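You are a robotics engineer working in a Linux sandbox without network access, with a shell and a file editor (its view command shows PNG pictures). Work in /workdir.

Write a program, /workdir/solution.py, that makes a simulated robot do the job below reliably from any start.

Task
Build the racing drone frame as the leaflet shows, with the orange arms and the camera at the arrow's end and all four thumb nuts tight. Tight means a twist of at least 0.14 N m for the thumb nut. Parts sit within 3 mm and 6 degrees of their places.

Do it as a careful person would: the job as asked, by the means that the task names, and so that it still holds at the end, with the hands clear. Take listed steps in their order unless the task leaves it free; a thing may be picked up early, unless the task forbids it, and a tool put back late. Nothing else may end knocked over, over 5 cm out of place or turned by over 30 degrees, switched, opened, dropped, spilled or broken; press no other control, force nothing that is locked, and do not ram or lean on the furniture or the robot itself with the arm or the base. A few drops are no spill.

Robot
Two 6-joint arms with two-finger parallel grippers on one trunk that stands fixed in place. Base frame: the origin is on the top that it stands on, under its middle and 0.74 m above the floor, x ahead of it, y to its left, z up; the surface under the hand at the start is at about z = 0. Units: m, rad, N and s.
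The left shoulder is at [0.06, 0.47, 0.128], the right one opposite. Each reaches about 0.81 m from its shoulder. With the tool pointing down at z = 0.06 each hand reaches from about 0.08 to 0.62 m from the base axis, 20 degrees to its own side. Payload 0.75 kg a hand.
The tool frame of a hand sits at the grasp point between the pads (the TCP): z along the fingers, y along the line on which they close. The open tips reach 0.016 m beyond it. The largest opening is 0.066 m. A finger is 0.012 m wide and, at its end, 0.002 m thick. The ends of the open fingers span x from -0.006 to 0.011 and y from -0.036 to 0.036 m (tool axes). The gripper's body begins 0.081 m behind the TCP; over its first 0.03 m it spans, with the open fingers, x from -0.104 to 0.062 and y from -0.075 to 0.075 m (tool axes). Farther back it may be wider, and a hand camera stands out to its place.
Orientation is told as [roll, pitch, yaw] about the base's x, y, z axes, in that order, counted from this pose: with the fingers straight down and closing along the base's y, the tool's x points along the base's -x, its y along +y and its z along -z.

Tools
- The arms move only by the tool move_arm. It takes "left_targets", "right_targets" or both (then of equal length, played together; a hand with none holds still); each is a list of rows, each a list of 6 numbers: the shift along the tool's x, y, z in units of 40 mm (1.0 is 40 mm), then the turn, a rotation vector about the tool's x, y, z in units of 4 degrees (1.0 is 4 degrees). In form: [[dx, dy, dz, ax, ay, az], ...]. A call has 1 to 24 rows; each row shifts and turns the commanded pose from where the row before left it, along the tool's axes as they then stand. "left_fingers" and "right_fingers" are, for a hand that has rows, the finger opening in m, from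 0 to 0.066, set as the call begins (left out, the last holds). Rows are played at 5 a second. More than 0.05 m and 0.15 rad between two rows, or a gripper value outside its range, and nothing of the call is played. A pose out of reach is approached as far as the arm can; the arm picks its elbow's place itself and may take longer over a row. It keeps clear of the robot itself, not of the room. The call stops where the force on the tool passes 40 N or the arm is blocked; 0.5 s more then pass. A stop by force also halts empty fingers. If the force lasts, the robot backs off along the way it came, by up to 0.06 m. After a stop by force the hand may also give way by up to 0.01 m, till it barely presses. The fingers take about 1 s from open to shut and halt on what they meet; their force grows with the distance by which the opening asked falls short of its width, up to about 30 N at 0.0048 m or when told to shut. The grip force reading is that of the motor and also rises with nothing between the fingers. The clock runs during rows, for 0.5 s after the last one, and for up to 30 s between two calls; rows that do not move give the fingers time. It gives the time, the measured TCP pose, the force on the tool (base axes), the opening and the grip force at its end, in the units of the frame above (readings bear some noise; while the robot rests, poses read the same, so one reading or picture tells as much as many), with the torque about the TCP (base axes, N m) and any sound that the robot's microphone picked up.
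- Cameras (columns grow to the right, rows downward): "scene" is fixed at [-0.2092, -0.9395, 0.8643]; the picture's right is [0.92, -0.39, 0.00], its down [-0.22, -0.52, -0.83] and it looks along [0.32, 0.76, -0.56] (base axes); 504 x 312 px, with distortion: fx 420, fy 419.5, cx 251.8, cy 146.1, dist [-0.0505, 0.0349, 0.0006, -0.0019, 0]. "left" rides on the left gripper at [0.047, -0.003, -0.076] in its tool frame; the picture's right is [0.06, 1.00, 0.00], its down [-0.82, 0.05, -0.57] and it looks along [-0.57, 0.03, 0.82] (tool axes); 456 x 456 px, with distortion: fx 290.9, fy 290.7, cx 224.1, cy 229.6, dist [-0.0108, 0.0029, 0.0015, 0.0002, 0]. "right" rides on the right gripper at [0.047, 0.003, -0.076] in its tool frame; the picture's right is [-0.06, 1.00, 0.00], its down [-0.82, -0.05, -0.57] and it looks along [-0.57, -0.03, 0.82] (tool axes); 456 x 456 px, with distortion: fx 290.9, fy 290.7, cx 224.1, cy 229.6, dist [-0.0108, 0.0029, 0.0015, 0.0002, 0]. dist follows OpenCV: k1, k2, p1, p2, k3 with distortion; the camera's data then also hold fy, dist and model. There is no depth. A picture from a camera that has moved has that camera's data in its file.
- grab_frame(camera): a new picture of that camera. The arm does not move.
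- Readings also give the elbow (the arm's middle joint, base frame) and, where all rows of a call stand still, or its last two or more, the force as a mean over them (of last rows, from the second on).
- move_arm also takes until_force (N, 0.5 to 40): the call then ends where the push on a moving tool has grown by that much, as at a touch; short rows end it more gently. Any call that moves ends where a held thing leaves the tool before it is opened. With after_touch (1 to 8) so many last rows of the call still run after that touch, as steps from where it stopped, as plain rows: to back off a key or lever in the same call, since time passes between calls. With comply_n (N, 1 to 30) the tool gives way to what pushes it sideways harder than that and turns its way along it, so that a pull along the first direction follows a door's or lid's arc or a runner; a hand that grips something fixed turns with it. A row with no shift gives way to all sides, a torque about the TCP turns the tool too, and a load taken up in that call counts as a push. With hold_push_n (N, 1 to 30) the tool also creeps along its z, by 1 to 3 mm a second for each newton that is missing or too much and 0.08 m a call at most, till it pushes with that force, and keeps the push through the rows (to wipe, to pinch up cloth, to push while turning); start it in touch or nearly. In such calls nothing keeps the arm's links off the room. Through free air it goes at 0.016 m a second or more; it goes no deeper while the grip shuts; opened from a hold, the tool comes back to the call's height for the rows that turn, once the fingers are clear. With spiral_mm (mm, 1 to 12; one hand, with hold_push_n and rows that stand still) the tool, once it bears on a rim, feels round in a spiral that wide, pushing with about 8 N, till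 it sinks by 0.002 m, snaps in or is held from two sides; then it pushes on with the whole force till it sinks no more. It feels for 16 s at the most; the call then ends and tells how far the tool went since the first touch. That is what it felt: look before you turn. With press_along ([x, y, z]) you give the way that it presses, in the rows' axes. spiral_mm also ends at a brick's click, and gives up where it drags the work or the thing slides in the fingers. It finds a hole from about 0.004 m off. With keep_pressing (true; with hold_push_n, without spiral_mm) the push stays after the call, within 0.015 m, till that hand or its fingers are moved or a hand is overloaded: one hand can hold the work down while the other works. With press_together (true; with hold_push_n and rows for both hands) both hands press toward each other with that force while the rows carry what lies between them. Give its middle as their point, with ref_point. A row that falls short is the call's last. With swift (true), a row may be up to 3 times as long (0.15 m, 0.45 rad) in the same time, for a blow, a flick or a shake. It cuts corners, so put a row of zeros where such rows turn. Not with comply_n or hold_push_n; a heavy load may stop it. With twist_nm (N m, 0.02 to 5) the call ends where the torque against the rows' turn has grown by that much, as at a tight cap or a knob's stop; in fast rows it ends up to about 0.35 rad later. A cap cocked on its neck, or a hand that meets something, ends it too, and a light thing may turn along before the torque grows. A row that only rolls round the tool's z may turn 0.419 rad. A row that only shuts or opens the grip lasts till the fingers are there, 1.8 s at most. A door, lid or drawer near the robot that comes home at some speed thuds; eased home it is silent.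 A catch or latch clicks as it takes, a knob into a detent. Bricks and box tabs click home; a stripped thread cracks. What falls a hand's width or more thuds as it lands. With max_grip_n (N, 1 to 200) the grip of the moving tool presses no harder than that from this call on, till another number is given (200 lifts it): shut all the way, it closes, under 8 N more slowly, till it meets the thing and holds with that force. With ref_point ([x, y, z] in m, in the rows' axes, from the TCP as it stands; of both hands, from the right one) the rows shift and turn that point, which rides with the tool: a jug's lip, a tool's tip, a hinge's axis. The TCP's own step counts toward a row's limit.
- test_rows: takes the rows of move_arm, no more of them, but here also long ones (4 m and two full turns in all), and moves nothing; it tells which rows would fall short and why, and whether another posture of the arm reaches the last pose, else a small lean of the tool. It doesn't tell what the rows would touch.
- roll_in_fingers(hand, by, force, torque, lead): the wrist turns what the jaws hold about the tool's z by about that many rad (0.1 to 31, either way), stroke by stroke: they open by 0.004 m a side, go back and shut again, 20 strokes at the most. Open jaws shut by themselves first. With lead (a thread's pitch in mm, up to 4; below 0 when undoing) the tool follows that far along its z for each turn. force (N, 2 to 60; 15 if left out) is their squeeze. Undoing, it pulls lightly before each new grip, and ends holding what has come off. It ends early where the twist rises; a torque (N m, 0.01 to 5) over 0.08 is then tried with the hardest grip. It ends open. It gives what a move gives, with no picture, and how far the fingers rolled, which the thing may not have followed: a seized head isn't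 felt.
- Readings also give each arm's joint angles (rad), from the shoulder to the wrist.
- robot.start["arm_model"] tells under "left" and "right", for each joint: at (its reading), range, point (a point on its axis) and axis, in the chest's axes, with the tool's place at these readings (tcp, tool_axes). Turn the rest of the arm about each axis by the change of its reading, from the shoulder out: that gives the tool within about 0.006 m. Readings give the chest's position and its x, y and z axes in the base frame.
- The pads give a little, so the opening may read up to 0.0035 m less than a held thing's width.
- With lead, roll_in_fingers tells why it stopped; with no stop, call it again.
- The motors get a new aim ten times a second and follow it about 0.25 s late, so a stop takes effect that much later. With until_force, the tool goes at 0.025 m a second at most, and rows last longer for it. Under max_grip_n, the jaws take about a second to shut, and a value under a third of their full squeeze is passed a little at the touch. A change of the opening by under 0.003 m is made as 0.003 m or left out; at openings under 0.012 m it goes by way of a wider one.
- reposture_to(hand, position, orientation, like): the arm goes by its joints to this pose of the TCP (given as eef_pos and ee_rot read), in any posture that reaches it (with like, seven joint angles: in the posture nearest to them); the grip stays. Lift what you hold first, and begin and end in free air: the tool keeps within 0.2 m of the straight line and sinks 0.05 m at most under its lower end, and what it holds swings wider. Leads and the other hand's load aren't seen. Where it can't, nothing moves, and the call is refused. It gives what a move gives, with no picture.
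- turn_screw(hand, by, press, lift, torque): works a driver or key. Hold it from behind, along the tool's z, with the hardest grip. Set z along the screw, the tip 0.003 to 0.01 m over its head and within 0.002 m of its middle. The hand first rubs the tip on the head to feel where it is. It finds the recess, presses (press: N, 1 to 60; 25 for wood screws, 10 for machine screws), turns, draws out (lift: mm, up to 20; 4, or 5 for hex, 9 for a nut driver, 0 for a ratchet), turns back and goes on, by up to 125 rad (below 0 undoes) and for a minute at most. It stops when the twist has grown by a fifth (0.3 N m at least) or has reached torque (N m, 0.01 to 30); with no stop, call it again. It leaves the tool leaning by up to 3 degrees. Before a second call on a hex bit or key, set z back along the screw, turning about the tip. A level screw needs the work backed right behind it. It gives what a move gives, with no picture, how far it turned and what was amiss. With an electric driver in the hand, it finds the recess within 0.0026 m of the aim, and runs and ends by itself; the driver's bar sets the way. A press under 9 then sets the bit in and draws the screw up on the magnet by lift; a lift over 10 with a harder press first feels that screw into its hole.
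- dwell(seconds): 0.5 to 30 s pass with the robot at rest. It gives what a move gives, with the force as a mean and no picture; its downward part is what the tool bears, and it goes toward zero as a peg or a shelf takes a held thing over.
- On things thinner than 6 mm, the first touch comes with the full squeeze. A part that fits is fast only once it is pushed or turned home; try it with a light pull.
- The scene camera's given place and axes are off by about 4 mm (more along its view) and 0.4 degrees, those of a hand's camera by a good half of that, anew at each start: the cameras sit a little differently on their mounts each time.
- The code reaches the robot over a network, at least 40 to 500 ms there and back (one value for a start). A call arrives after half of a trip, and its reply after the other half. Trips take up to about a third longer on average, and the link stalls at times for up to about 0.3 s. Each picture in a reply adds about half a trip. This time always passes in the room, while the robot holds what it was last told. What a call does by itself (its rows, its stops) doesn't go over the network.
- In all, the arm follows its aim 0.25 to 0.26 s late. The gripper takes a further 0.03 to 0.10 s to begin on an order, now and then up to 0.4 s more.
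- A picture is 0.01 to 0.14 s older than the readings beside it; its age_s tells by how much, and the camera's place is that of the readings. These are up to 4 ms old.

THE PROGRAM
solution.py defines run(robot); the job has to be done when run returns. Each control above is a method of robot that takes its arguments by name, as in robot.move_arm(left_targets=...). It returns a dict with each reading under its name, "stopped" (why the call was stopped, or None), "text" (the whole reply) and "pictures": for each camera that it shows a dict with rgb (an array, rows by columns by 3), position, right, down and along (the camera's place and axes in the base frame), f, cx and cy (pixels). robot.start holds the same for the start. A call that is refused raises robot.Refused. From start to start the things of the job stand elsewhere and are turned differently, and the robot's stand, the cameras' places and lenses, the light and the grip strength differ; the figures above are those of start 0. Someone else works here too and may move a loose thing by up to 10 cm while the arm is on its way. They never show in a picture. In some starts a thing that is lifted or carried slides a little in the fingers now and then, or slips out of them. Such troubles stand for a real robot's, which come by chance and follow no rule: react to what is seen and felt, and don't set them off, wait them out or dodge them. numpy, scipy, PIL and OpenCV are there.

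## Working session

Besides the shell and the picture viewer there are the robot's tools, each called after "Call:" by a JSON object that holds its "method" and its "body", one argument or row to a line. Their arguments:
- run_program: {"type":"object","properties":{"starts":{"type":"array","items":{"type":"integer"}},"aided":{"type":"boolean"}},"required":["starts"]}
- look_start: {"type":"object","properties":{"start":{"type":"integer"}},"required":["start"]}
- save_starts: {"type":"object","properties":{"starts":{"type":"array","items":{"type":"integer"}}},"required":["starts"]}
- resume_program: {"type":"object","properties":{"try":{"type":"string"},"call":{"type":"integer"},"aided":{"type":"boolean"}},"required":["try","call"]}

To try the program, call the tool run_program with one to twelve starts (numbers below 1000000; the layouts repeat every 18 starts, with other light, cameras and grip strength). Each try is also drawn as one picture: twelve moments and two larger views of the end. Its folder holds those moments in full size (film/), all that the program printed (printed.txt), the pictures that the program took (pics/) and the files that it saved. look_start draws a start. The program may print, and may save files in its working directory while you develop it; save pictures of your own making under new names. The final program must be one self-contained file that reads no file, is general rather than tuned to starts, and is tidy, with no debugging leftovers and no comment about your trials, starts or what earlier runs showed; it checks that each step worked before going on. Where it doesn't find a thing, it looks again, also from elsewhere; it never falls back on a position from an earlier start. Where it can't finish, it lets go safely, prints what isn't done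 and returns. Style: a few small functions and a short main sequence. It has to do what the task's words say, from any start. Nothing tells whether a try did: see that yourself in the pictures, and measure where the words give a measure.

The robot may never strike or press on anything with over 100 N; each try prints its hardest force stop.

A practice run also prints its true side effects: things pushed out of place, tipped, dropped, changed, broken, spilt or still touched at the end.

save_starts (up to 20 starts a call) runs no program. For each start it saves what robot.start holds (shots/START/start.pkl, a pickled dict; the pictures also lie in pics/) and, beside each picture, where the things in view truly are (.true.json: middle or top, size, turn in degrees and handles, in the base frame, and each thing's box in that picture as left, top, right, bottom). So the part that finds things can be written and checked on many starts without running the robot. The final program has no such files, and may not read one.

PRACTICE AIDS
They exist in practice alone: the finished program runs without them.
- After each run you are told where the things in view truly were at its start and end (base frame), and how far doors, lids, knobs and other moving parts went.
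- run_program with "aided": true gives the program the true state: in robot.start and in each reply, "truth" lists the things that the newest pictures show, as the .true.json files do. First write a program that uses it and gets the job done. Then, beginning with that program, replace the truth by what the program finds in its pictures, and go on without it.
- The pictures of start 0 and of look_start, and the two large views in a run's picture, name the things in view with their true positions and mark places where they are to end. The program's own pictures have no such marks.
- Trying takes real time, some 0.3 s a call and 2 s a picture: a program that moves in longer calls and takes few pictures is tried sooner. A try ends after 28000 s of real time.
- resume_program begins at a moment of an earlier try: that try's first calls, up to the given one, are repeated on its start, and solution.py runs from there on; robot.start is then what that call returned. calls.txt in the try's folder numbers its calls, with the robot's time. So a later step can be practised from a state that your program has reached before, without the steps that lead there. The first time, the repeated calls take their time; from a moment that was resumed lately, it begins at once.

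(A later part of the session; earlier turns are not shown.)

```bash
cd /workdir; cat src/a_shapes.py src/b_vision.py
```

```text
"""Builds the racing drone frame with two arms and their hand cameras.

Each part has a small solid model. The models are fitted to the edges in the pictures, and one
Kalman filter keeps the parts' poses together with the errors of the arms and camera mounts.
Lengths are in mm, angles in rad, poses are 4x4 matrices, twists are (shift, rotation vector).
"""
from collections import namedtuple
from contextlib import suppress
from itertools import combinations

import cv2
import numpy as np
from numpy import pi
from numpy.linalg import inv, norm
from scipy.spatial.transform import Rotation


class Setback(Exception):
    """A step went wrong and has to start over."""


class Trouble(Exception):
    """The job can't be finished."""


# ---------------------------------------------------------------------------------- poses

def pose(x=0, y=0, z=0, rx=0, ry=0, rz=0):
    T = np.eye(4)
    T[:3, :3] = cv2.Rodrigues(np.array([rx, ry, rz], float))[0]
    T[:3, 3] = x, y, z
    return T


def twist(T):
    return np.r_[T[:3, 3], Rotation.from_matrix(T[:3, :3]).as_rotvec()]


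def adjoint(T):
    R = T[:3, :3]
    return np.block([[R, np.cross(T[:3, 3], R, axis=0)], [0 * R, R]])


def apply(T, points):
    return points @ T[:3, :3].T + T[:3, 3]


def nudged(T, step):
    """The pose shifted, and turned about its own origin, along its parent's axes."""
    moved = pose(0, 0, 0, *step[3:]) @ T
    moved[:3, 3] = T[:3, 3] + step[:3]
    return moved


def unit(vectors):
    return vectors / (norm(vectors, axis=-1, keepdims=True) + 1e-9)


def distance(a, b):
    """How far apart two poses are, seen from above."""
    return norm((a - b)[:2, 3])


DOWN = pose(ry=pi)


# ---------------------------------------------------------------------------------- shapes

COLOURS = {  # rough looks of faces that point up and sideways
    'ground': ((95, 140, 195), (95, 140, 195)), 'dark': ((52, 52, 58), (35, 35, 42)),
    'orange': ((215, 115, 50), (125, 60, 30)), 'white': ((205, 210, 220), (125, 130, 145)),
    'green': ((50, 130, 80), (30, 60, 45)), 'red': ((200, 50, 55), (120, 30, 38)),
    'purple': ((130, 60, 190), (40, 28, 95)), 'brass': ((200, 160, 60), (85, 78, 45)),
    'steel': ((190, 190, 195), (160, 160, 168)), 'mirror': ((60, 68, 85), (55, 65, 85))}
COLOURS['wire'] = COLOURS['dark']

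Solid = namedtuple('Solid', 'colour low high holes')


def solid(colour, outline, z0, z1, top=None, holes=()):
    """A convex frustum between two anticlockwise outlines, with upright holes (x, y, radius)."""
    level = np.ones(len(outline))
    return Solid(colour, np.c_[outline, z0 * level], np.c_[outline if top is None else top, z1 * level],
                 np.reshape(holes, (-1, 3)))


def disc(radius, x=0, y=0, sides=24):
    angles = (np.arange(sides) + 0.5) * 2 * pi / sides
    return (x, y) + radius * (1 + (pi / sides) ** 2 / 3) * np.c_[np.cos(angles), np.sin(angles)]


def box(x0, x1, y0, y1, radius=0):
    corners = np.array([(x1, y1), (x0, y1), (x0, y0), (x1, y0)], float)
    if not radius:
        return corners
    arcs = disc(radius, sides=16)
    return np.repeat(corners, 4, axis=0) - np.sign(arcs) * np.abs(arcs).max() + arcs


def strip(*stations):
    """An outline that is symmetric about x, from (x, half width) pairs."""
    return np.array([(x, -w) for x, w in stations] + [(x, w) for x, w in stations[::-1]], float)


def placed(solids, T):
    """The solids shifted and turned about z."""
    return [Solid(s.colour, apply(T, s.low), apply(T, s.high),
                  np.c_[apply(T, s.holes * (1, 1, 0))[:, :2], s.holes[:, 2]]) for s in solids]


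def wall_normals(s):
    along = np.roll(s.low + s.high, -1, axis=0) - s.low - s.high
    return unit(np.cross(along, s.high - s.low))


def edge_samples(s):
    """Rows of point, direction, the normals of both faces, spacing and whether it is a top rim."""
    walls, up = wall_normals(s), np.array([0, 0, 1.])
    edges = []
    for i, wall in enumerate(walls):
        j = (i + 1) % len(walls)
        edges += [(s.high[i], s.high[j], wall, up, 1), (s.low[i], s.low[j], wall, -up, 0),
                  (s.low[j], s.high[j], wall, walls[j], 0)]
    for x, y, radius in s.holes:
        ring = solid('', disc(radius, x, y, 16), s.low[0, 2], s.high[0, 2])
        for i, wall in enumerate(np.roll(wall_normals(ring), 1, axis=0)):
            edges += [(ring.high[i - 1], ring.high[i], -wall, up, 1), (ring.low[i - 1], ring.low[i], -wall, -up, 0)]
    rows = []
    for a, b, face, other_face, rim in edges:
        count = int(norm(b - a) / max(2, norm(b - a) / 60)) + 1
        shared = np.r_[unit(b - a), face, other_face, norm(b - a) / count, rim]
        rows.append(np.c_[np.linspace(a, b, 2 * count + 1)[1::2], np.tile(shared, (count, 1))])
    return np.vstack(rows)


class Shape:
    """A rigid set of solids."""

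    def __init__(self, solids):
        self.solids = solids
        self.corners = np.vstack([np.r_[s.low, s.high] for s in solids])
        self.edges = np.vstack([edge_samples(s) for s in solids])
        self.planes, self.balls = [], []
        for s in solids:
            normals = np.r_[wall_normals(s), [(0, 0, -1), (0, 0, 1)]]
            self.planes.append((normals, (normals * np.r_[s.low, s.low[:1], s.high[:1]]).sum(1)))
            corners = np.r_[s.low, s.high]
            self.balls.append(np.r_[corners.mean(0), norm(corners - corners.mean(0), axis=1).max()])
        self.balls = np.array(self.balls)

    def cast(self, eye, rays):
        """For unit rays from the eye: the distance, solid and face normal of the first hit."""
        depth, index, normal = np.full(len(rays), np.inf), np.full(len(rays), -1), np.zeros((len(rays), 3))
        to_ball = self.balls[:, :3] - eye
        near = (to_ball ** 2).sum(1) - (rays @ to_ball.T) ** 2 < self.balls[:, 3] ** 2
        for k in np.flatnonzero(near.any(0)):
            i = np.flatnonzero(near[:, k])
            normals, offsets = self.planes[k]
            slope = rays[i] @ normals.T + 1e-12
            crossing = (offsets - normals @ eye) / slope
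            entries = np.where(slope < 0, crossing, -np.inf)
            enter, leave = entries.max(1), np.where(slope > 0, crossing, np.inf).min(1)
            face = normals[entries.argmax(1)]
            hit = (0 < enter) & (enter < leave) & (enter < depth[i])
            for x, y, radius in self.solids[k].holes:
                first, last = (norm((eye + t[:, None] * rays[i])[:, :2] - (x, y), axis=1) < radius
                               for t in (enter, leave))
                hit &= ~(first & last)
                face[first] = 0
            depth[i[hit]], index[i[hit]], normal[i[hit]] = enter[hit], k, face[hit]
        return depth, index, normal


CORNERS = np.array([(1, 1), (1, -1), (-1, -1), (-1, 1)])
BOLTS = 32 * CORNERS
BOLT_TIP, MOTOR = 50, 79.2  # how high the bolts stand, and how far out on an arm its motor is
SQUARE = box(-42.05, 42.05, -42.05, 42.05, 7.5)
PLATE = solid('dark', SQUARE, 1, 3, holes=np.c_[BOLTS, [2.8] * 4])


def bottom_plate():
    """The arrow points along x."""
    solids = [solid('dark', SQUARE, 1.1, 4), solid('dark', box(30, 74.1, -13.1, 13.1, 5), 1.1, 4),
              solid('orange', strip((54, 3.1), (62, 3.1)), 4, 4.2), solid('orange', strip((62, 8.3), (72.2, 0.1)), 4, 4.2)]
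    for bolt in BOLTS:
        shank = disc(2.45, *bolt, 12)
        solids += [solid('mirror', shank, 4, 40.3), solid('steel', shank, 40.3, 45.5),
                   solid('steel', shank, 45.5, 48.8, disc(1.2, *bolt, 12))]
    return solids


def motor_arm(colour):
    """The origin is under the bolt hole, x runs to the motor."""
    motor = disc(13.5, MOTOR)
    return [solid(colour, strip((-26.1, 6.3), (-24.4, 8), (12.4, 8), (21.7, 6.6)), 1, 9, holes=[(0, 0, 2.75), (-18.1, 0, 2.4)]),
            solid(colour, strip((21.7, 6.6), (57.8, 6.6)), 1, 9),
            solid(colour, strip((57.8, 6.6), (68.3, 15), (88, 15), (95.9, 6.2)), 1, 9),
            solid('white', strip((15.4, 3.7), (21.9, 3.7)), 9, 11.4), solid('wire', strip((21.9, 3), (66, 3)), 9, 9.6),
            solid('wire', strip((40.8, 6.9), (44.1, 6.9)), 1, 10), solid('dark', motor, 9, 25.5),
            solid('steel', motor, 25.5, 26.5), solid('steel', disc(2.3, MOTOR, 0, 8), 26.5, 41)]


def camera_deck():
    """The camera looks along x."""
    boards = box(-15.05, 15.05, -15.05, 15.05)
    return [PLATE, solid('dark', boards, 3, 18.7), solid('green', boards, 18.7, 20.2),
            solid('red', box(34.2, 52.1, -9.3, 9.3, 2), 4.5, 21.4), solid('dark', box(52.1, 60.3, -5.1, 5.1), 9.7, 17.6)]


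def fingers(opening):
    """The two fingers in the tool frame."""
    root, tip = box(-30.6, 23, 7.9, 36) + (0, opening / 2), box(-2.2, 7.5, -0.1, 2) + (0, opening / 2)
    return [solid('dark', root[::side] * (1, side), -62, 15.9, tip[::side] * (1, side)) for side in (1, -1)]


SHAPES = {
    'bottom plate': Shape(bottom_plate()), 'orange arm': Shape(motor_arm('orange')),
    'white arm': Shape(motor_arm('white')), 'camera deck': Shape(camera_deck()),
    'top plate': Shape([PLATE, solid('white', disc(11), 3, 15.5)]),
    'spacer': Shape([solid('purple', disc(6.2), 0.6, 23.8)]),
    'thumb nut': Shape([solid('dark', disc(7.4), 0, 3, holes=[(0, 0, 2.3)]),
                        solid('brass', disc(9.7), 3, 13, holes=[(0, 0, 2.3)])])}
ROUND = 'spacer', 'thumb nut'


# ---------------------------------------------------------------------------------- pictures

class View:
    """An undistorted picture, and the pixels in it that the fingers leave free."""

    def __init__(self, picture, fingers):
        self.focal = np.array([picture['f'], picture['fy']])
        self.centre = np.array([picture['cx'], picture['cy']])
        K = np.r_[np.c_[np.diag(self.focal), self.centre], [(0, 0, 1)]]
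        size = picture['rgb'].shape[1::-1]
        maps = cv2.initUndistortRectifyMap(K, np.array(picture['dist'], float), None, K, size, cv2.CV_32F)
        rgb = cv2.remap(picture['rgb'].astype(np.float32), *maps, cv2.INTER_CUBIC, borderMode=cv2.BORDER_REPLICATE)
        self.rgb = cv2.GaussianBlur(rgb, (0, 0), 0.7)
        self.free = np.pad(np.ones(np.subtract(size[::-1], 8), np.uint8), 4)
        self.free *= 1 - self.silhouette(fingers, 7)

    def silhouette(self, solids, rim):
        """The pixels that (solid, pose in the camera) pairs cover, with a rim around them."""
        mask = np.zeros_like(self.free)
        for s, Z in solids:
            corners = apply(Z, np.r_[s.low, s.high])
            if corners[:, 2].min() > 1:
                hull = cv2.convexHull(self.pixels(corners).round().astype(np.int32))
                cv2.fillConvexPoly(mask, hull, 1)
                cv2.polylines(mask, [hull], True, 1, rim)
        return mask

    def pixels(self, points):
        return points[..., :2] / np.maximum(points[..., 2:], 1) * self.focal + self.centre

    def rays(self, pixels):
        return unit(np.c_[(pixels - self.centre) / self.focal, np.ones(len(pixels))])

    def shows(self, pixels):
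        return sample(self.free, pixels[None], cv2.INTER_NEAREST)[0] > 0

    def jacobian(self, Z, points, direction):
        """How far the points of a part at pose Z move along an image direction, per twist of the part."""
        seen = apply(Z, points)
        across = direction * self.focal / seen[:, 2:]
        pull = np.c_[across, -(across * seen[:, :2]).sum(1) / seen[:, 2]] @ Z[:3, :3]
        return np.c_[pull, np.cross(points, pull)]


def sample(image, pixels, mode=cv2.INTER_LINEAR):
    return cv2.remap(image, pixels.astype(np.float32), None, mode)


def render(scene, rays, up):
    """Distance and expected colour along camera rays; the scene lists (shape, pose in the camera)."""
    depth, colour = np.full(len(rays), np.inf), np.tile(np.array(COLOURS['ground'][0], float), (len(rays), 1))
    for shape, Z in scene:
        found, index, normal = shape.cast(inv(Z)[:3, 3], rays @ Z[:3, :3])
        hit = found < depth
        top, side = np.array([COLOURS[s.colour] for s in shape.solids], float)[index[hit]].transpose(1, 0, 2)
        shade = side + (top - side) * np.clip(normal[hit] @ (up @ Z[:3, :3]), 0, 1)[:, None]
        colour[hit] = shade * np.where(normal[hit].any(1), 1, 0.4)[:, None]
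        depth[hit] = found[hit]
    return depth, colour


Outline = namedtuple('Outline', 'points normals contrast outward weights')


def outline(view, shape, Z, others, up):
    """The edge points of a part that should show, with their image normals and colour steps."""
    edges = shape.edges
    to_eye = inv(Z)[:3, 3] - edges[:, :3]
    front, other_front = ((to_eye * edges[:, k:k + 3]).sum(1) > 0 for k in (6, 9))
    edges = edges[(front != other_front) | (front & (edges[:, 13] > 0))]
    edges = edges[view.shows(view.pixels(apply(Z, edges[:, :3])))]
    seen = apply(Z, edges[:, :3])
    pixels = view.pixels(seen)
    along = view.pixels(apply(Z, edges[:, :3] + edges[:, 3:6] * edges[:, 12:13])) - pixels
    normals = unit(along)[:, ::-1] * (1, -1)
    depth, colour = render([(shape, Z)] + others, view.rays(np.r_[pixels + normals, pixels - normals]), up)
    contrast = np.subtract(*np.split(colour, 2))
    unhidden = (abs(depth.reshape(2, -1) - norm(seen, axis=1)) < 4 + 10 * abs(edges[:, 5])).any(0)
    shown = unhidden & (norm(contrast, axis=1) > 55)
    weights = np.minimum(norm(along, axis=1) / 5, 1)
    outward = np.tanh(np.subtract(*np.split(np.minimum(depth, 9000), 2)) / 3)
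    return Outline(*(column[shown] for column in (edges[:, :3], normals, contrast, outward, weights)))


def telling(edges):
    """Whether an outline has enough edges across every direction to pin a part down."""
    return np.linalg.eigvalsh(edges.normals.T * edges.weights @ edges.normals)[0] > 2.5


def strength(steps, contrast):
    """The size of colour steps. Glare changes colours, so only steps opposite to the expected count nothing."""
    return 0.4 * np.sqrt(np.einsum('...c,...c', steps, steps)) + 0.6 * np.einsum('...c,...c', steps, unit(contrast))


def edge_score(view, edges, pixels, reach):
    """For several sets of pixels: how much of the outline has its colour step there."""
    step = sample(view.rgb, pixels + reach * edges.normals) - sample(view.rgb, pixels - reach * edges.normals)
    match = strength(step, edges.contrast.astype(np.float32)) / norm(edges.contrast, axis=1)
    return (np.clip(match, -0.2, 0.7) * sample(view.free, pixels, cv2.INTER_NEAREST)) @ edges.weights / edges.weights.sum()


def search(view, edges, Z, spread):
    """The pose near Z, within the covariance `spread`, at which the outline fits best."""
    edges = Outline(*(column[::len(edges.points) // 120 + 1] for column in edges))
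    pixels = view.pixels(apply(Z, edges.points))
    motion = np.stack([view.jacobian(Z, edges.points, axis) for axis in np.eye(2)], axis=1)
    root = np.linalg.cholesky(spread + 1e-10 * np.eye(6))
    blur = np.sqrt(((motion @ root) ** 2).sum(2).mean())
    random, best, scale = np.random.default_rng(0), np.zeros((1, 6)), 1.3
    while blur * scale > 1.5:
        guesses = best[random.integers(len(best), size=1500)] + scale * random.normal(size=(1500, 6))
        scores = edge_score(view, edges, pixels + np.tensordot(guesses @ root.T, motion, (1, 2)),
                            np.clip(blur * scale / 3, 1.5, 5))
        best = guesses[np.argsort(0.002 * (guesses ** 2).sum(1) - scores)[:12]]
        scale *= 0.4
    return Z @ pose(*root @ best[0])


def edge_offsets(view, edges, Z, reach):
    """How far along its normal each edge lies from the model's, and how clearly it shows (0 to 1)."""
    steps = np.arange(-reach - 1, reach + 1.01, 0.25)
    lines = view.pixels(apply(Z, edges.points))[:, None] + steps[:, None] * edges.normals[:, None]
    profile = sample(view.rgb, lines, cv2.INTER_CUBIC)
    rise = strength(profile[:, 6:] - profile[:, :-6], edges.contrast[:, None])
    before, middle, after, steps = rise[:, :-2], rise[:, 1:-1], rise[:, 2:], steps[4:-4]
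    peaks = np.where((middle >= before) & (middle > after), middle * np.exp(-(steps / reach) ** 2), 0)
    best = np.arange(len(peaks)), peaks.argmax(1)
    bend = np.minimum((before - 2 * middle + after)[best], -1e-6)
    clear = np.clip(peaks[best] / (3 + 0.05 * norm(edges.contrast, axis=1)) - 0.4, 0, 1)
    return steps[best[1]] + np.clip(0.125 * (before - after)[best] / bend, -0.2, 0.2), clear


Fit = namedtuple('Fit', 'pose information pull match')


def fit(view, shape, Z, spread, others, up):
    """Fits a part near the pose Z. Gives None where too little of it is in sight."""
    edges = outline(view, shape, Z, others, up)
    if not telling(edges):
        return None
    start, Z = Z, search(view, edges, Z, spread)
    prior = np.diag(np.r_[np.zeros(6), 16, 6])  # two more unknowns: how far bright areas and the part itself swell
    prior[:6, :6] = inv(4 * spread + np.diag([0.1] * 3 + [1e-5] * 3))
    for stage, reach in enumerate((4, 3, 2.5, 2, 2)):
        if stage in (0, 2):
            edges = outline(view, shape, Z, others, up)
            if not telling(edges):
                return None
        offsets, clear = edge_offsets(view, edges, Z, reach)
        J = np.c_[view.jacobian(Z, edges.points, edges.normals), np.sign(edges.contrast.sum(1)), edges.outward]
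        step = np.zeros(8)
        for scale in (reach / 2, reach / 3, reach / 4):
            weights = 4 * edges.weights * clear / (1 + ((offsets - J @ step) / scale) ** 2)
            A, b = J.T @ (J * weights[:, None]), J.T @ (weights * offsets)
            step = np.linalg.solve(A + prior, b - prior @ np.r_[twist(inv(start) @ Z), 0, 0])
        Z = Z @ pose(*step[:6])
    match = edges.weights @ (clear * (np.abs(offsets - J @ step) < 1.1)) / edges.weights.sum()
    swell, b = A[:6, 6:] @ inv((A + prior)[6:, 6:]), b - A[:, :6] @ step[:6]
    return Fit(Z, A[:6, :6] - swell @ A[6:, :6], b[:6] - swell @ b[6:], match)
```

```bash
cd /workdir; cat src/c_filter.py src/d_hand.py src/e_steps.py src/f_map.py
```

```text
# ---------------------------------------------------------------------------------- belief

class Belief:
    """A Kalman filter over the errors of its members. Each member has `at` and `correct`."""

    def __init__(self):
        self.covariance, self.members = np.zeros((0, 0)), []

    def add(self, member, sigmas):
        member.at = slice(len(self.covariance), len(self.covariance) + len(sigmas))
        self.covariance = np.pad(self.covariance, (0, len(sigmas)))
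        self.members.append(member)
        self.loosen(member, sigmas)

    def loosen(self, member, sigmas, keep=1.0):
        """Keeps a share of the member's present error and adds a new one."""
        self.covariance[member.at] *= np.reshape(keep, (-1, 1))
        self.covariance[:, member.at] *= keep
        self.covariance[member.at, member.at] += np.diag(np.square(sigmas))

    def rows(self, member, block):
        rows = np.zeros((6, len(self.covariance)))
        rows[:, member.at] = block
        return rows

    def spread(self, rows):
        return rows @ self.covariance @ rows.T

    def update(self, rows, information, pull):
        """Takes in a measurement of the twist `rows @ error`, given in information form."""
        gain = self.covariance @ rows.T @ inv(np.eye(6) + information @ self.spread(rows))
        self.covariance -= gain @ information @ rows @ self.covariance
        self.covariance = (self.covariance + self.covariance.T) / 2
        for member in self.members:
            member.correct(gain[member.at] @ pull)


# How much a touch may shift and turn a part
ON_TABLE = np.array([1.2, 1.2, 0, 0, 0, 0.02])
SET_DOWN = np.array([2.4, 2.4, 0.2, 0.002, 0.002, 0.04])
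HELD = np.array([1, 0.6, 1, 0.02, 0.025, 0.03])
ON_BOLT = np.array([0, 0, 0, 0, 0, 0.03])


class Part:
    """A thing on the table, or with a holder: a hand or the frame. `local` is its pose there.

    `quality` tells how well it was recognised, and is zero while its place is unknown.
    """

    def __init__(self, belief, kind, shape):
        self.belief, self.kind, self.shape = belief, kind, shape
        self.holder, self.local, self.play, self.quality = None, np.eye(4), ON_TABLE, 0
        self.width, self.turned = 0, 0  # its width where it is held, and how far a nut has been screwed on
        self.searches = 0  # how often it has been looked for
        belief.add(self, np.zeros(6))

    def place(self, holder, where, sigmas):
        self.holder, self.local, self.play = holder, where, HELD if holder else ON_TABLE
        self.belief.loosen(self, sigmas, keep=0)

    def correct(self, step):
        self.local = nudged(self.local, step)

    def pose(self):
        return self.holder.pose() @ self.local if self.holder else self.local

    def movers(self):
        """The parts whose shifting would shift this one."""
        return [self, self.holder] if isinstance(self.holder, Part) else [self]

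    def rows(self):
        """How the filter's errors move the part, as a twist in the base frame."""
        parent = self.holder.pose() if self.holder else np.eye(4)
        own = self.belief.rows(self, adjoint(parent @ pose(*self.local[:3, 3])))
        return own + self.holder.rows() if self.holder else own

    def seen_from(self, hand):
        """Its pose in a hand's camera, and how the filter's errors move it there, along its own axes."""
        T = self.pose()
        rows = adjoint(inv(T)) @ (self.rows() - hand.rows(of_camera=True))
        rows[5] *= self.kind not in ROUND  # the spin of a round part doesn't show
        return inv(hand.camera()) @ T, rows


# ---------------------------------------------------------------------------------- arms

UPPER_ARM, ELBOW_BEND, FOREARM, WRIST_TO_TCP = 305.85, 0.196, 300, 200
JOINT_AXES = 2, 1, 1, 2, 1, 2
LINKS = [np.eye(4), pose(ry=ELBOW_BEND) @ pose(z=UPPER_ARM) @ pose(ry=-ELBOW_BEND), pose(z=FOREARM),
         np.eye(4), np.eye(4), pose(z=WRIST_TO_TCP)]


def forward(shoulder, joints):
    """The tool's pose, and the twist in the base frame that each joint gives it."""
    T, screws = pose(*shoulder), []
    for angle, axis, link in zip(joints, JOINT_AXES, LINKS):
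        screws.append(np.r_[np.cross(T[:3, 3], T[:3, axis]), T[:3, axis]])
        T = T @ pose(0, 0, 0, *angle * np.eye(3)[axis]) @ link
    return T, np.transpose(screws)


def inverse(shoulder, T):
    """The joints for a tool pose, elbow up. Out of reach, the arm points at it stretched."""
    x, y, z = T[:3, 3] - WRIST_TO_TCP * T[:3, 2] - shoulder
    span = (x * x + y * y + z * z - UPPER_ARM ** 2 - FOREARM ** 2) / (2 * UPPER_ARM * FOREARM)
    bend = np.arccos(np.clip(span, -1, 1))
    waist = np.arctan2(y, x)
    lean = np.arctan2(np.hypot(x, y), z) - np.arctan2(FOREARM * np.sin(bend), UPPER_ARM + FOREARM * np.cos(bend))
    W = (pose(rz=waist) @ pose(ry=lean + bend))[:3, :3].T @ T[:3, :3]
    return np.array([waist, lean - ELBOW_BEND, bend + ELBOW_BEND,
                     np.arctan2(W[1, 2], W[0, 2]), np.arccos(W[2, 2]), np.arctan2(W[2, 1], -W[2, 0])])


JOINT_ERROR = np.array([0.015, 0.015, 0.02, 0.04, 0.04, 0.04])
JOINT_DRIFT = np.array([0.003, 0.004, 0.006, 0.008, 0.01, 0.006])
MOUNT_ERROR = np.array([2, 2, 3, 0.005, 0.005, 0.005])


class Arm:
    """What is believed of an arm: a fixed and a drifting offset of its joints, and its camera's mount."""

    def __init__(self, belief, side, start):
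        self.belief, self.side = belief, side
        model = start['arm_model'][side]
        self.shoulder = 1000 * np.add(model['point'][1], start['chest position'])
        self.limits = np.delete(model['range'], 2, axis=0)
        self.offset, self.drift = np.zeros(6), np.zeros(6)
        self.joints = inverse(self.shoulder, self.read_pose(start))
        picture = start['pictures'][side]
        camera = pose(*1000 * np.array(picture['position']))
        camera[:3, :3] = Rotation.from_matrix(np.c_[picture['right'], picture['down'], picture['along']]).as_matrix()
        self.mount = inv(self.read_pose(start)) @ camera
        belief.add(self, np.r_[JOINT_ERROR, JOINT_DRIFT, MOUNT_ERROR])
        self.take(start)

    def read_pose(self, reply):
        turn = Rotation.from_euler('xyz', reply[self.side + '_ee_rot']).as_rotvec()
        return pose(*1000 * np.array(reply[self.side + '_eef_pos']), *turn) @ DOWN

    def take(self, reply):
        """Takes in the readings after a move; the farther it went, the less the old drift holds."""
        joints = inverse(self.shoulder, self.read_pose(reply))
        keep = np.exp(-norm((joints - self.joints) * (1, 1, 1, 1, 1, 0.1)) ** 1.5 - 0.001)
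        self.belief.loosen(self, np.pad(JOINT_DRIFT, 6) * np.sqrt(1 - keep ** 2), np.repeat([1, keep, 1], 6))
        self.drift *= keep
        self.joints, self.opening = joints, 1000 * reply[self.side + '_grip_width']
        self.torque = -self.read_pose(reply)[:3, 2] @ reply[self.side + '_torque']

    def correct(self, step):
        self.offset += step[:6]
        self.drift += step[6:12]
        self.mount = nudged(self.mount, step[12:])

    def pose(self):
        return forward(self.shoulder, self.joints + self.offset + self.drift)[0]

    def camera(self):
        return self.pose() @ self.mount

    def rows(self, of_camera=False):
        """How the filter's errors move the tool or its camera, as a twist in the base frame."""
        tool, screws = forward(self.shoulder, self.joints + self.offset + self.drift)
        return self.belief.rows(self, np.c_[screws, screws, of_camera * adjoint(tool @ pose(*self.mount[:3, 3]))])


DEAD_BAND = np.array([0.0025, 0.018, 0.006, 0.002, 0.003, 0.003])
OPEN = 66
BASE_BERTH = 230  # the robot may refuse to bring the middle of a gripper's body nearer to its arm's base


def leg(shoulder, start, goal):
    """Tool poses along a straight line, with the wrist rolling evenly between its end stops."""
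    first, last = inverse(shoulder, start), inverse(shoulder, goal)
    count = int(norm(goal[:3, 3] - start[:3, 3]) / 45) + 1
    while True:
        poses = [start]
        for share in np.arange(1, count + 1) / count:
            joints = first + share * (last - first)
            T = forward(shoulder, joints)[0]
            T[:3, 3] = start[:3, 3] + share * (goal[:3, 3] - start[:3, 3])
            poses.append(T @ pose(rz=joints[5] - inverse(shoulder, T)[5]))
        turn = max(norm(twist(inv(a) @ b)[3:]) for a, b in zip(poses, poses[1:]))
        if turn < 0.145:
            return poses[1:]
        count = int(count * turn / 0.14) + 1


class Hand(Arm):
    """Moves an arm to true poses, making up for its joints' offsets, sag and friction."""

    def __init__(self, robot, belief, side):
        super().__init__(belief, side, robot.start)
        self.robot = robot
        self.aim, self.lag = self.read_pose(robot.start), np.zeros(6)
        self.missed = []  # the tool poses that it did not get to

    def joints_for(self, tool):
        return inverse(self.shoulder, tool) - self.offset - self.drift

    def slack(self, tool):
        """How far, in rad, a pose keeps the joints from their ends, and the elbow and wrist from stretching."""
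        joints = self.joints_for(tool)
        return min(*(joints - self.limits[:, 0]), *(self.limits[:, 1] - joints), joints[2] - 0.45, joints[4] - 0.1)

    def forearm(self, tool):
        """Where the elbow and the wrist are at a tool pose."""
        waist, lean = self.joints_for(tool)[:2]
        elbow = pose(*self.shoulder, rz=waist) @ pose(ry=lean) @ LINKS[1]
        return elbow[:3, 3], tool[:3, 3] - WRIST_TO_TCP * tool[:3, 2]

    def crowding(self, tool):
        """How deep a pose brings the gripper's body into the berth around the arm's base."""
        return max(BASE_BERTH - norm(tool[:3, 3] - 95 * tool[:3, 2] - self.shoulder + (0, 0, 80)), 0)

    def targets(self, poses):
        steps = [twist(inv(a) @ b) for a, b in zip([self.aim] + poses, poses)]
        return (steps / np.repeat([40, np.radians(4)], 3)).tolist()

    def shies_from(self, tool):
        """Asks the robot whether it would stop short of a pose to keep clear of its own base."""
        if not self.crowding(tool):
            return False
        goal = forward(self.shoulder, self.joints_for(tool))[0]
        way = leg(self.shoulder, self.aim, pose(z=60) @ goal @ pose(z=-70))
        poses = way[::len(way) // 20 + 1] + [way[-1], goal @ pose(z=-70), goal]
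        return f' {len(poses)} (row' in self.robot.test_rows(**{self.side + '_targets': self.targets(poses)})['text']

    def play(self, poses, opening=None, **options):
        """Sends the aim through these poses. Gives the reason if it was stopped on the way."""
        rows = self.targets(poses)
        if opening is not None:
            options[self.side + '_fingers'] = min(opening, OPEN) / 1000
        for first in range(0, len(rows), 24):
            reply = self.robot.move_arm(**{self.side + '_targets': rows[first:first + 24]}, **options)
            self.take(reply)
            if reply['stopped']:
                self.aim = self.read_pose(reply)
                return reply['stopped']
        self.aim = poses[-1]
        return None

    def go(self, *tools, opening=None, learn=0.6):
        """Moves along straight legs. The share `learn` of the last miss is taken for lag."""
        poses, before = [self.aim], self.joints
        for tool in tools:
            joints = self.joints_for(tool)
            command = joints + self.lag + DEAD_BAND * np.tanh((joints - before) / 0.002)
            command = np.clip(command, *(self.limits + (0.01, -0.01)).T)
            poses += leg(self.shoulder, poses[-1], forward(self.shoulder, command)[0])
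            before = joints
        stopped = self.play(poses[1:], opening)
        if stopped:
            raise Setback(stopped)
        self.lag = np.clip(self.lag + learn * np.clip(joints - self.joints, -0.03, 0.03), -0.05, 0.05)

    def trim(self, shift):
        """Moves the tool a little, mostly by the joints that stick least."""
        tool, screws = forward(self.shoulder, self.joints + self.offset + self.drift)
        effects = (adjoint(pose(*-tool[:3, 3])) @ screws)[:3]
        self.go(pose(*screws @ (np.linalg.pinv(effects / DEAD_BAND) @ shift / DEAD_BAND)) @ tool, learn=0.5)

    def settle(self, goal, tolerance):
        """Goes to a pose and trims the miss, growing more lenient with each try."""
        self.go(goal)
        for limit in np.geomspace(tolerance, 2.2, 8):
            miss = (inv(goal) @ self.pose())[:3, 3]
            if norm(miss[:2]) < limit and abs(miss[2]) < 2 * limit:
                return
            if norm(miss) > 10:
                break
            self.trim(-goal[:3, :3] @ miss)
        self.missed.append(goal)
        raise Setback('the fingers do not get to their place')

    def roll(self, angle, **options):
        self.play([self.aim @ pose(rz=a) for a in np.linspace(0, angle, int(abs(angle) / 0.41) + 2)[1:]], **options)

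    def grip(self, opening):
        self.play([self.aim], opening)

    def view(self):
        picture = self.robot.grab_frame(camera=self.side)['pictures'][self.side]
        return View(picture, [(f, inv(self.mount)) for f in fingers(self.opening)])


# ---------------------------------------------------------------------------------- the job

def leaflet_steps():
    """Each part's kind and its seat on the bottom plate, in the leaflet's order."""
    def on_bolts(z):
        return [pose(x, y, z, rz=np.arctan2(y, x)) for x, y in BOLTS]
    return [*zip(['orange arm'] * 2 + ['white arm'] * 2, on_bolts(4)), ('camera deck', pose(z=13)),
            *(('spacer', seat) for seat in on_bolts(16)), ('top plate', pose(z=40)),
            *(('thumb nut', seat) for seat in on_bolts(43))]


def turns(count):
    return [pose(rz=2 * pi * k / count) for k in range(count)]


Grasp = namedtuple('Grasp', 'tool width')


def grasp(width, x, y, tips, yaw=0, lean=0):
    """A tool pose on a part, with the fingertips at the given height, and the part's width there."""
    return Grasp(pose(x, y, tips + 3, rz=yaw) @ pose(ry=lean) @ pose(z=13) @ DOWN, width)


def leaning(width, x, tips, yaws, leans):
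    return [grasp(width, x, 0, tips, yaw, sign * lean) for yaw in yaws for lean in leans for sign in (1, -1)]


def by_its_ends(length):
    """The grasp on the two faces of a round part that lies on its side."""
    return Grasp(pose(z=length / 2, rx=pi / 2) @ pose(z=13) @ DOWN, length)


STEPS = leaflet_steps()
FINISHED = Shape(bottom_plate() + [s for kind, seat in STEPS for s in placed(SHAPES[kind].solids, seat)])

# Per kind: the grasps to mount it with, further ones to shift or right it with, the turns that leave it looking
# the same, the ways it can lie on the table (upright first), and the tool shifts that show the frame past it.
Handling = namedtuple('Handling', 'grasps other_grasps aliases rests peeks')
PLATE_PEEKS = [pose(30, 65), pose(30, -65)]
ARM_HANDLING = Handling(
    [grasp(13.2, 29, 0, 1.5)],
    [grasp(13.2, 32, 0, 1.5, pi), *(grasp(27, MOTOR, 0, 14, k * pi / 4) for k in range(8)),
     *leaning(27, MOTOR, 16, (pi / 2, -pi / 2), (0.95, 1.65))],
    turns(1), [pose(z=1, ry=-0.038), *(pose(z=10.3, ry=-0.07) @ pose(rx=roll) for roll in (1.66, -1.66))], [pose(40)])
HANDLING = {
    'bottom plate': Handling([grasp(5, x, y, 24, np.arctan2(y, x) + k * pi / 2) for x, y in BOLTS for k in (1, -1)],
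                             [], turns(1), turns(1), []),
    'orange arm': ARM_HANDLING, 'white arm': ARM_HANDLING,
    'camera deck': Handling([grasp(30, 0, 0, 7, yaw) for yaw in (0, pi)], leaning(30, 0, 9, (0, pi), [0.2]),
                            turns(1), turns(1), PLATE_PEEKS),
    'top plate': Handling([grasp(22, 0, 0, 5.5)], leaning(22, 0, 6, [0], [0.2]), turns(4), turns(1), PLATE_PEEKS),
    'spacer': Handling([grasp(12, 0, 0, 11)],
                       [*leaning(12, 0, 10, [0], (0.35, 0.72, 0.9, pi / 2)), *leaning(12, 0, 17, [0], (0.35, 0.55, 0.72, pi / 2)),
                        by_its_ends(24)],
                       turns(16) + [pose(z=24, rx=pi) @ turn for turn in turns(16)],
                       [pose(), pose(-12, 0, 6, ry=pi / 2)], turns(1)),
    'thumb nut': Handling([grasp(19.4, 0, 0, 4.5)],
                          [*leaning(19.4, 0, 4.5, [0], (0.35, 0.72, 0.9, pi / 2, pi - 0.7, pi)), by_its_ends(13)],
                          turns(16), [pose(), pose(-7, 0, 9.7, ry=pi / 2), pose(z=13, ry=pi)], turns(1))}


# ---------------------------------------------------------------------------------- room to move

CELL, MAP_CORNER, MAP_SIZE = 3, np.array([-150, -690]), (460, 320)
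TABLE = np.dstack([*np.meshgrid(*map(np.arange, MAP_SIZE[::-1])), np.zeros(MAP_SIZE)]) * CELL + (*MAP_CORNER, 0)
WHITE_STRIP = 260  # up to this x the table may be white, beyond it lies the mat
ROBOT_PARTS = [(Shape([solid('dark', disc(radius), 0, height)]), pose(x, y))
               for x, y, radius, height in ((0, 0, 45, 900), (60, 470, 60, 200), (60, -470, 60, 200))]


def cells(points):
    """The map's column and row under each point."""
    return np.clip((points[..., :2] - MAP_CORNER) / CELL + 0.5, 0, np.array(MAP_SIZE[::-1]) - 1).astype(np.int32)


def relief(items):
    """A height map of (shape, pose) pairs."""
    heights = np.zeros(MAP_SIZE, np.float32)
    blocks = [apply(T, np.r_[s.low, s.high]) for shape, T in items for s in shape.solids]
    for block in sorted(blocks, key=lambda block: block[:, 2].max()):
        cv2.fillConvexPoly(heights, cv2.convexHull(cells(block)), block[:, 2].max())
    return heights


def widened(heights, margin):
    size = 2 * round(margin / CELL) + 1
    return cv2.dilate(heights, cv2.getStructuringElement(cv2.MORPH_ELLIPSE, (size, size)))


def footprint(shape, T, margin=0):
    return widened(relief([(shape, T)]), margin) > 0


def patches(mask, rows, columns):
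    """Those areas of a mask that are at least so many cells in size."""
    return cv2.morphologyEx(mask.astype(np.uint8), cv2.MORPH_OPEN, np.ones((rows, columns), np.uint8))


def foreign_heights(mat, white):
    """Guesses the heights of what covers the table. A wide band ahead is the foot of a standing leaflet."""
    leaflets = np.maximum.accumulate(patches(~mat & (TABLE[..., 0] > WHITE_STRIP + 60), 41, 3), axis=1)
    slopes = np.minimum(2 * CELL * np.cumsum(leaflets, axis=1), 275)
    return np.maximum(slopes, 30 * patches(~mat & ~white, 3, 3)).astype(np.float32)


def gripper_points(opening):
    """Points on the fingers, the gripper's body and its camera, in the tool frame."""
    rings = np.vstack([np.linspace(f.low, f.high, 14) for f in fingers(opening)])
    body = np.mgrid[-104:70:9j, -75:75:7j, -72:-141:2j].reshape(3, -1).T
    return np.vstack([*rings, *(rings + np.roll(rings, 1, axis=1)) / 2, body])


class Room:
    """Rates tool poses by how near they come to things, to the ends of the arm's joints and to earlier misses."""

    def __init__(self, heights, opening, *loads):
        self.layers = np.stack([widened(heights, margin) for margin in (3, 9, 18)], axis=-1)
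        self.points = np.vstack([gripper_points(opening), *loads])

    def outline(self, hand, tool):
        """Points on the gripper, its load and the forearm."""
        return np.r_[apply(tool, self.points), np.linspace(*hand.forearm(tool), 8)]

    def cost(self, hand, tool, impossible=np.inf):
        slack = hand.slack(tool)
        if slack < 0.1:
            return impossible
        points = self.outline(hand, tool)
        column, row = cells(points).T
        hits = (self.layers[row, column] > points[:, 2:]).any(0)
        if hits[0]:
            return impossible
        misses = sum((norm(T - tool, axis=0) < (0.3, 0.3, 0.3, 15)).all() for T in hand.missed)
        return 3 * hits[1] + hits[2] + 5 * (max(0.4 - slack, 0) + misses) + hand.crowding(tool) / 8 + 20 * abs(tool[2, 1])


def cheapest(options, further_cost=lambda thing: 0):
    """The best of some (cost, thing) pairs. Further costs are worked out only while they can matter."""
    best = np.inf, None
    for cost, thing in sorted(options, key=lambda option: option[0]):
        if cost < best[0]:
            best = min(best, (cost + further_cost(thing), thing), key=lambda option: option[0])
    return best
```

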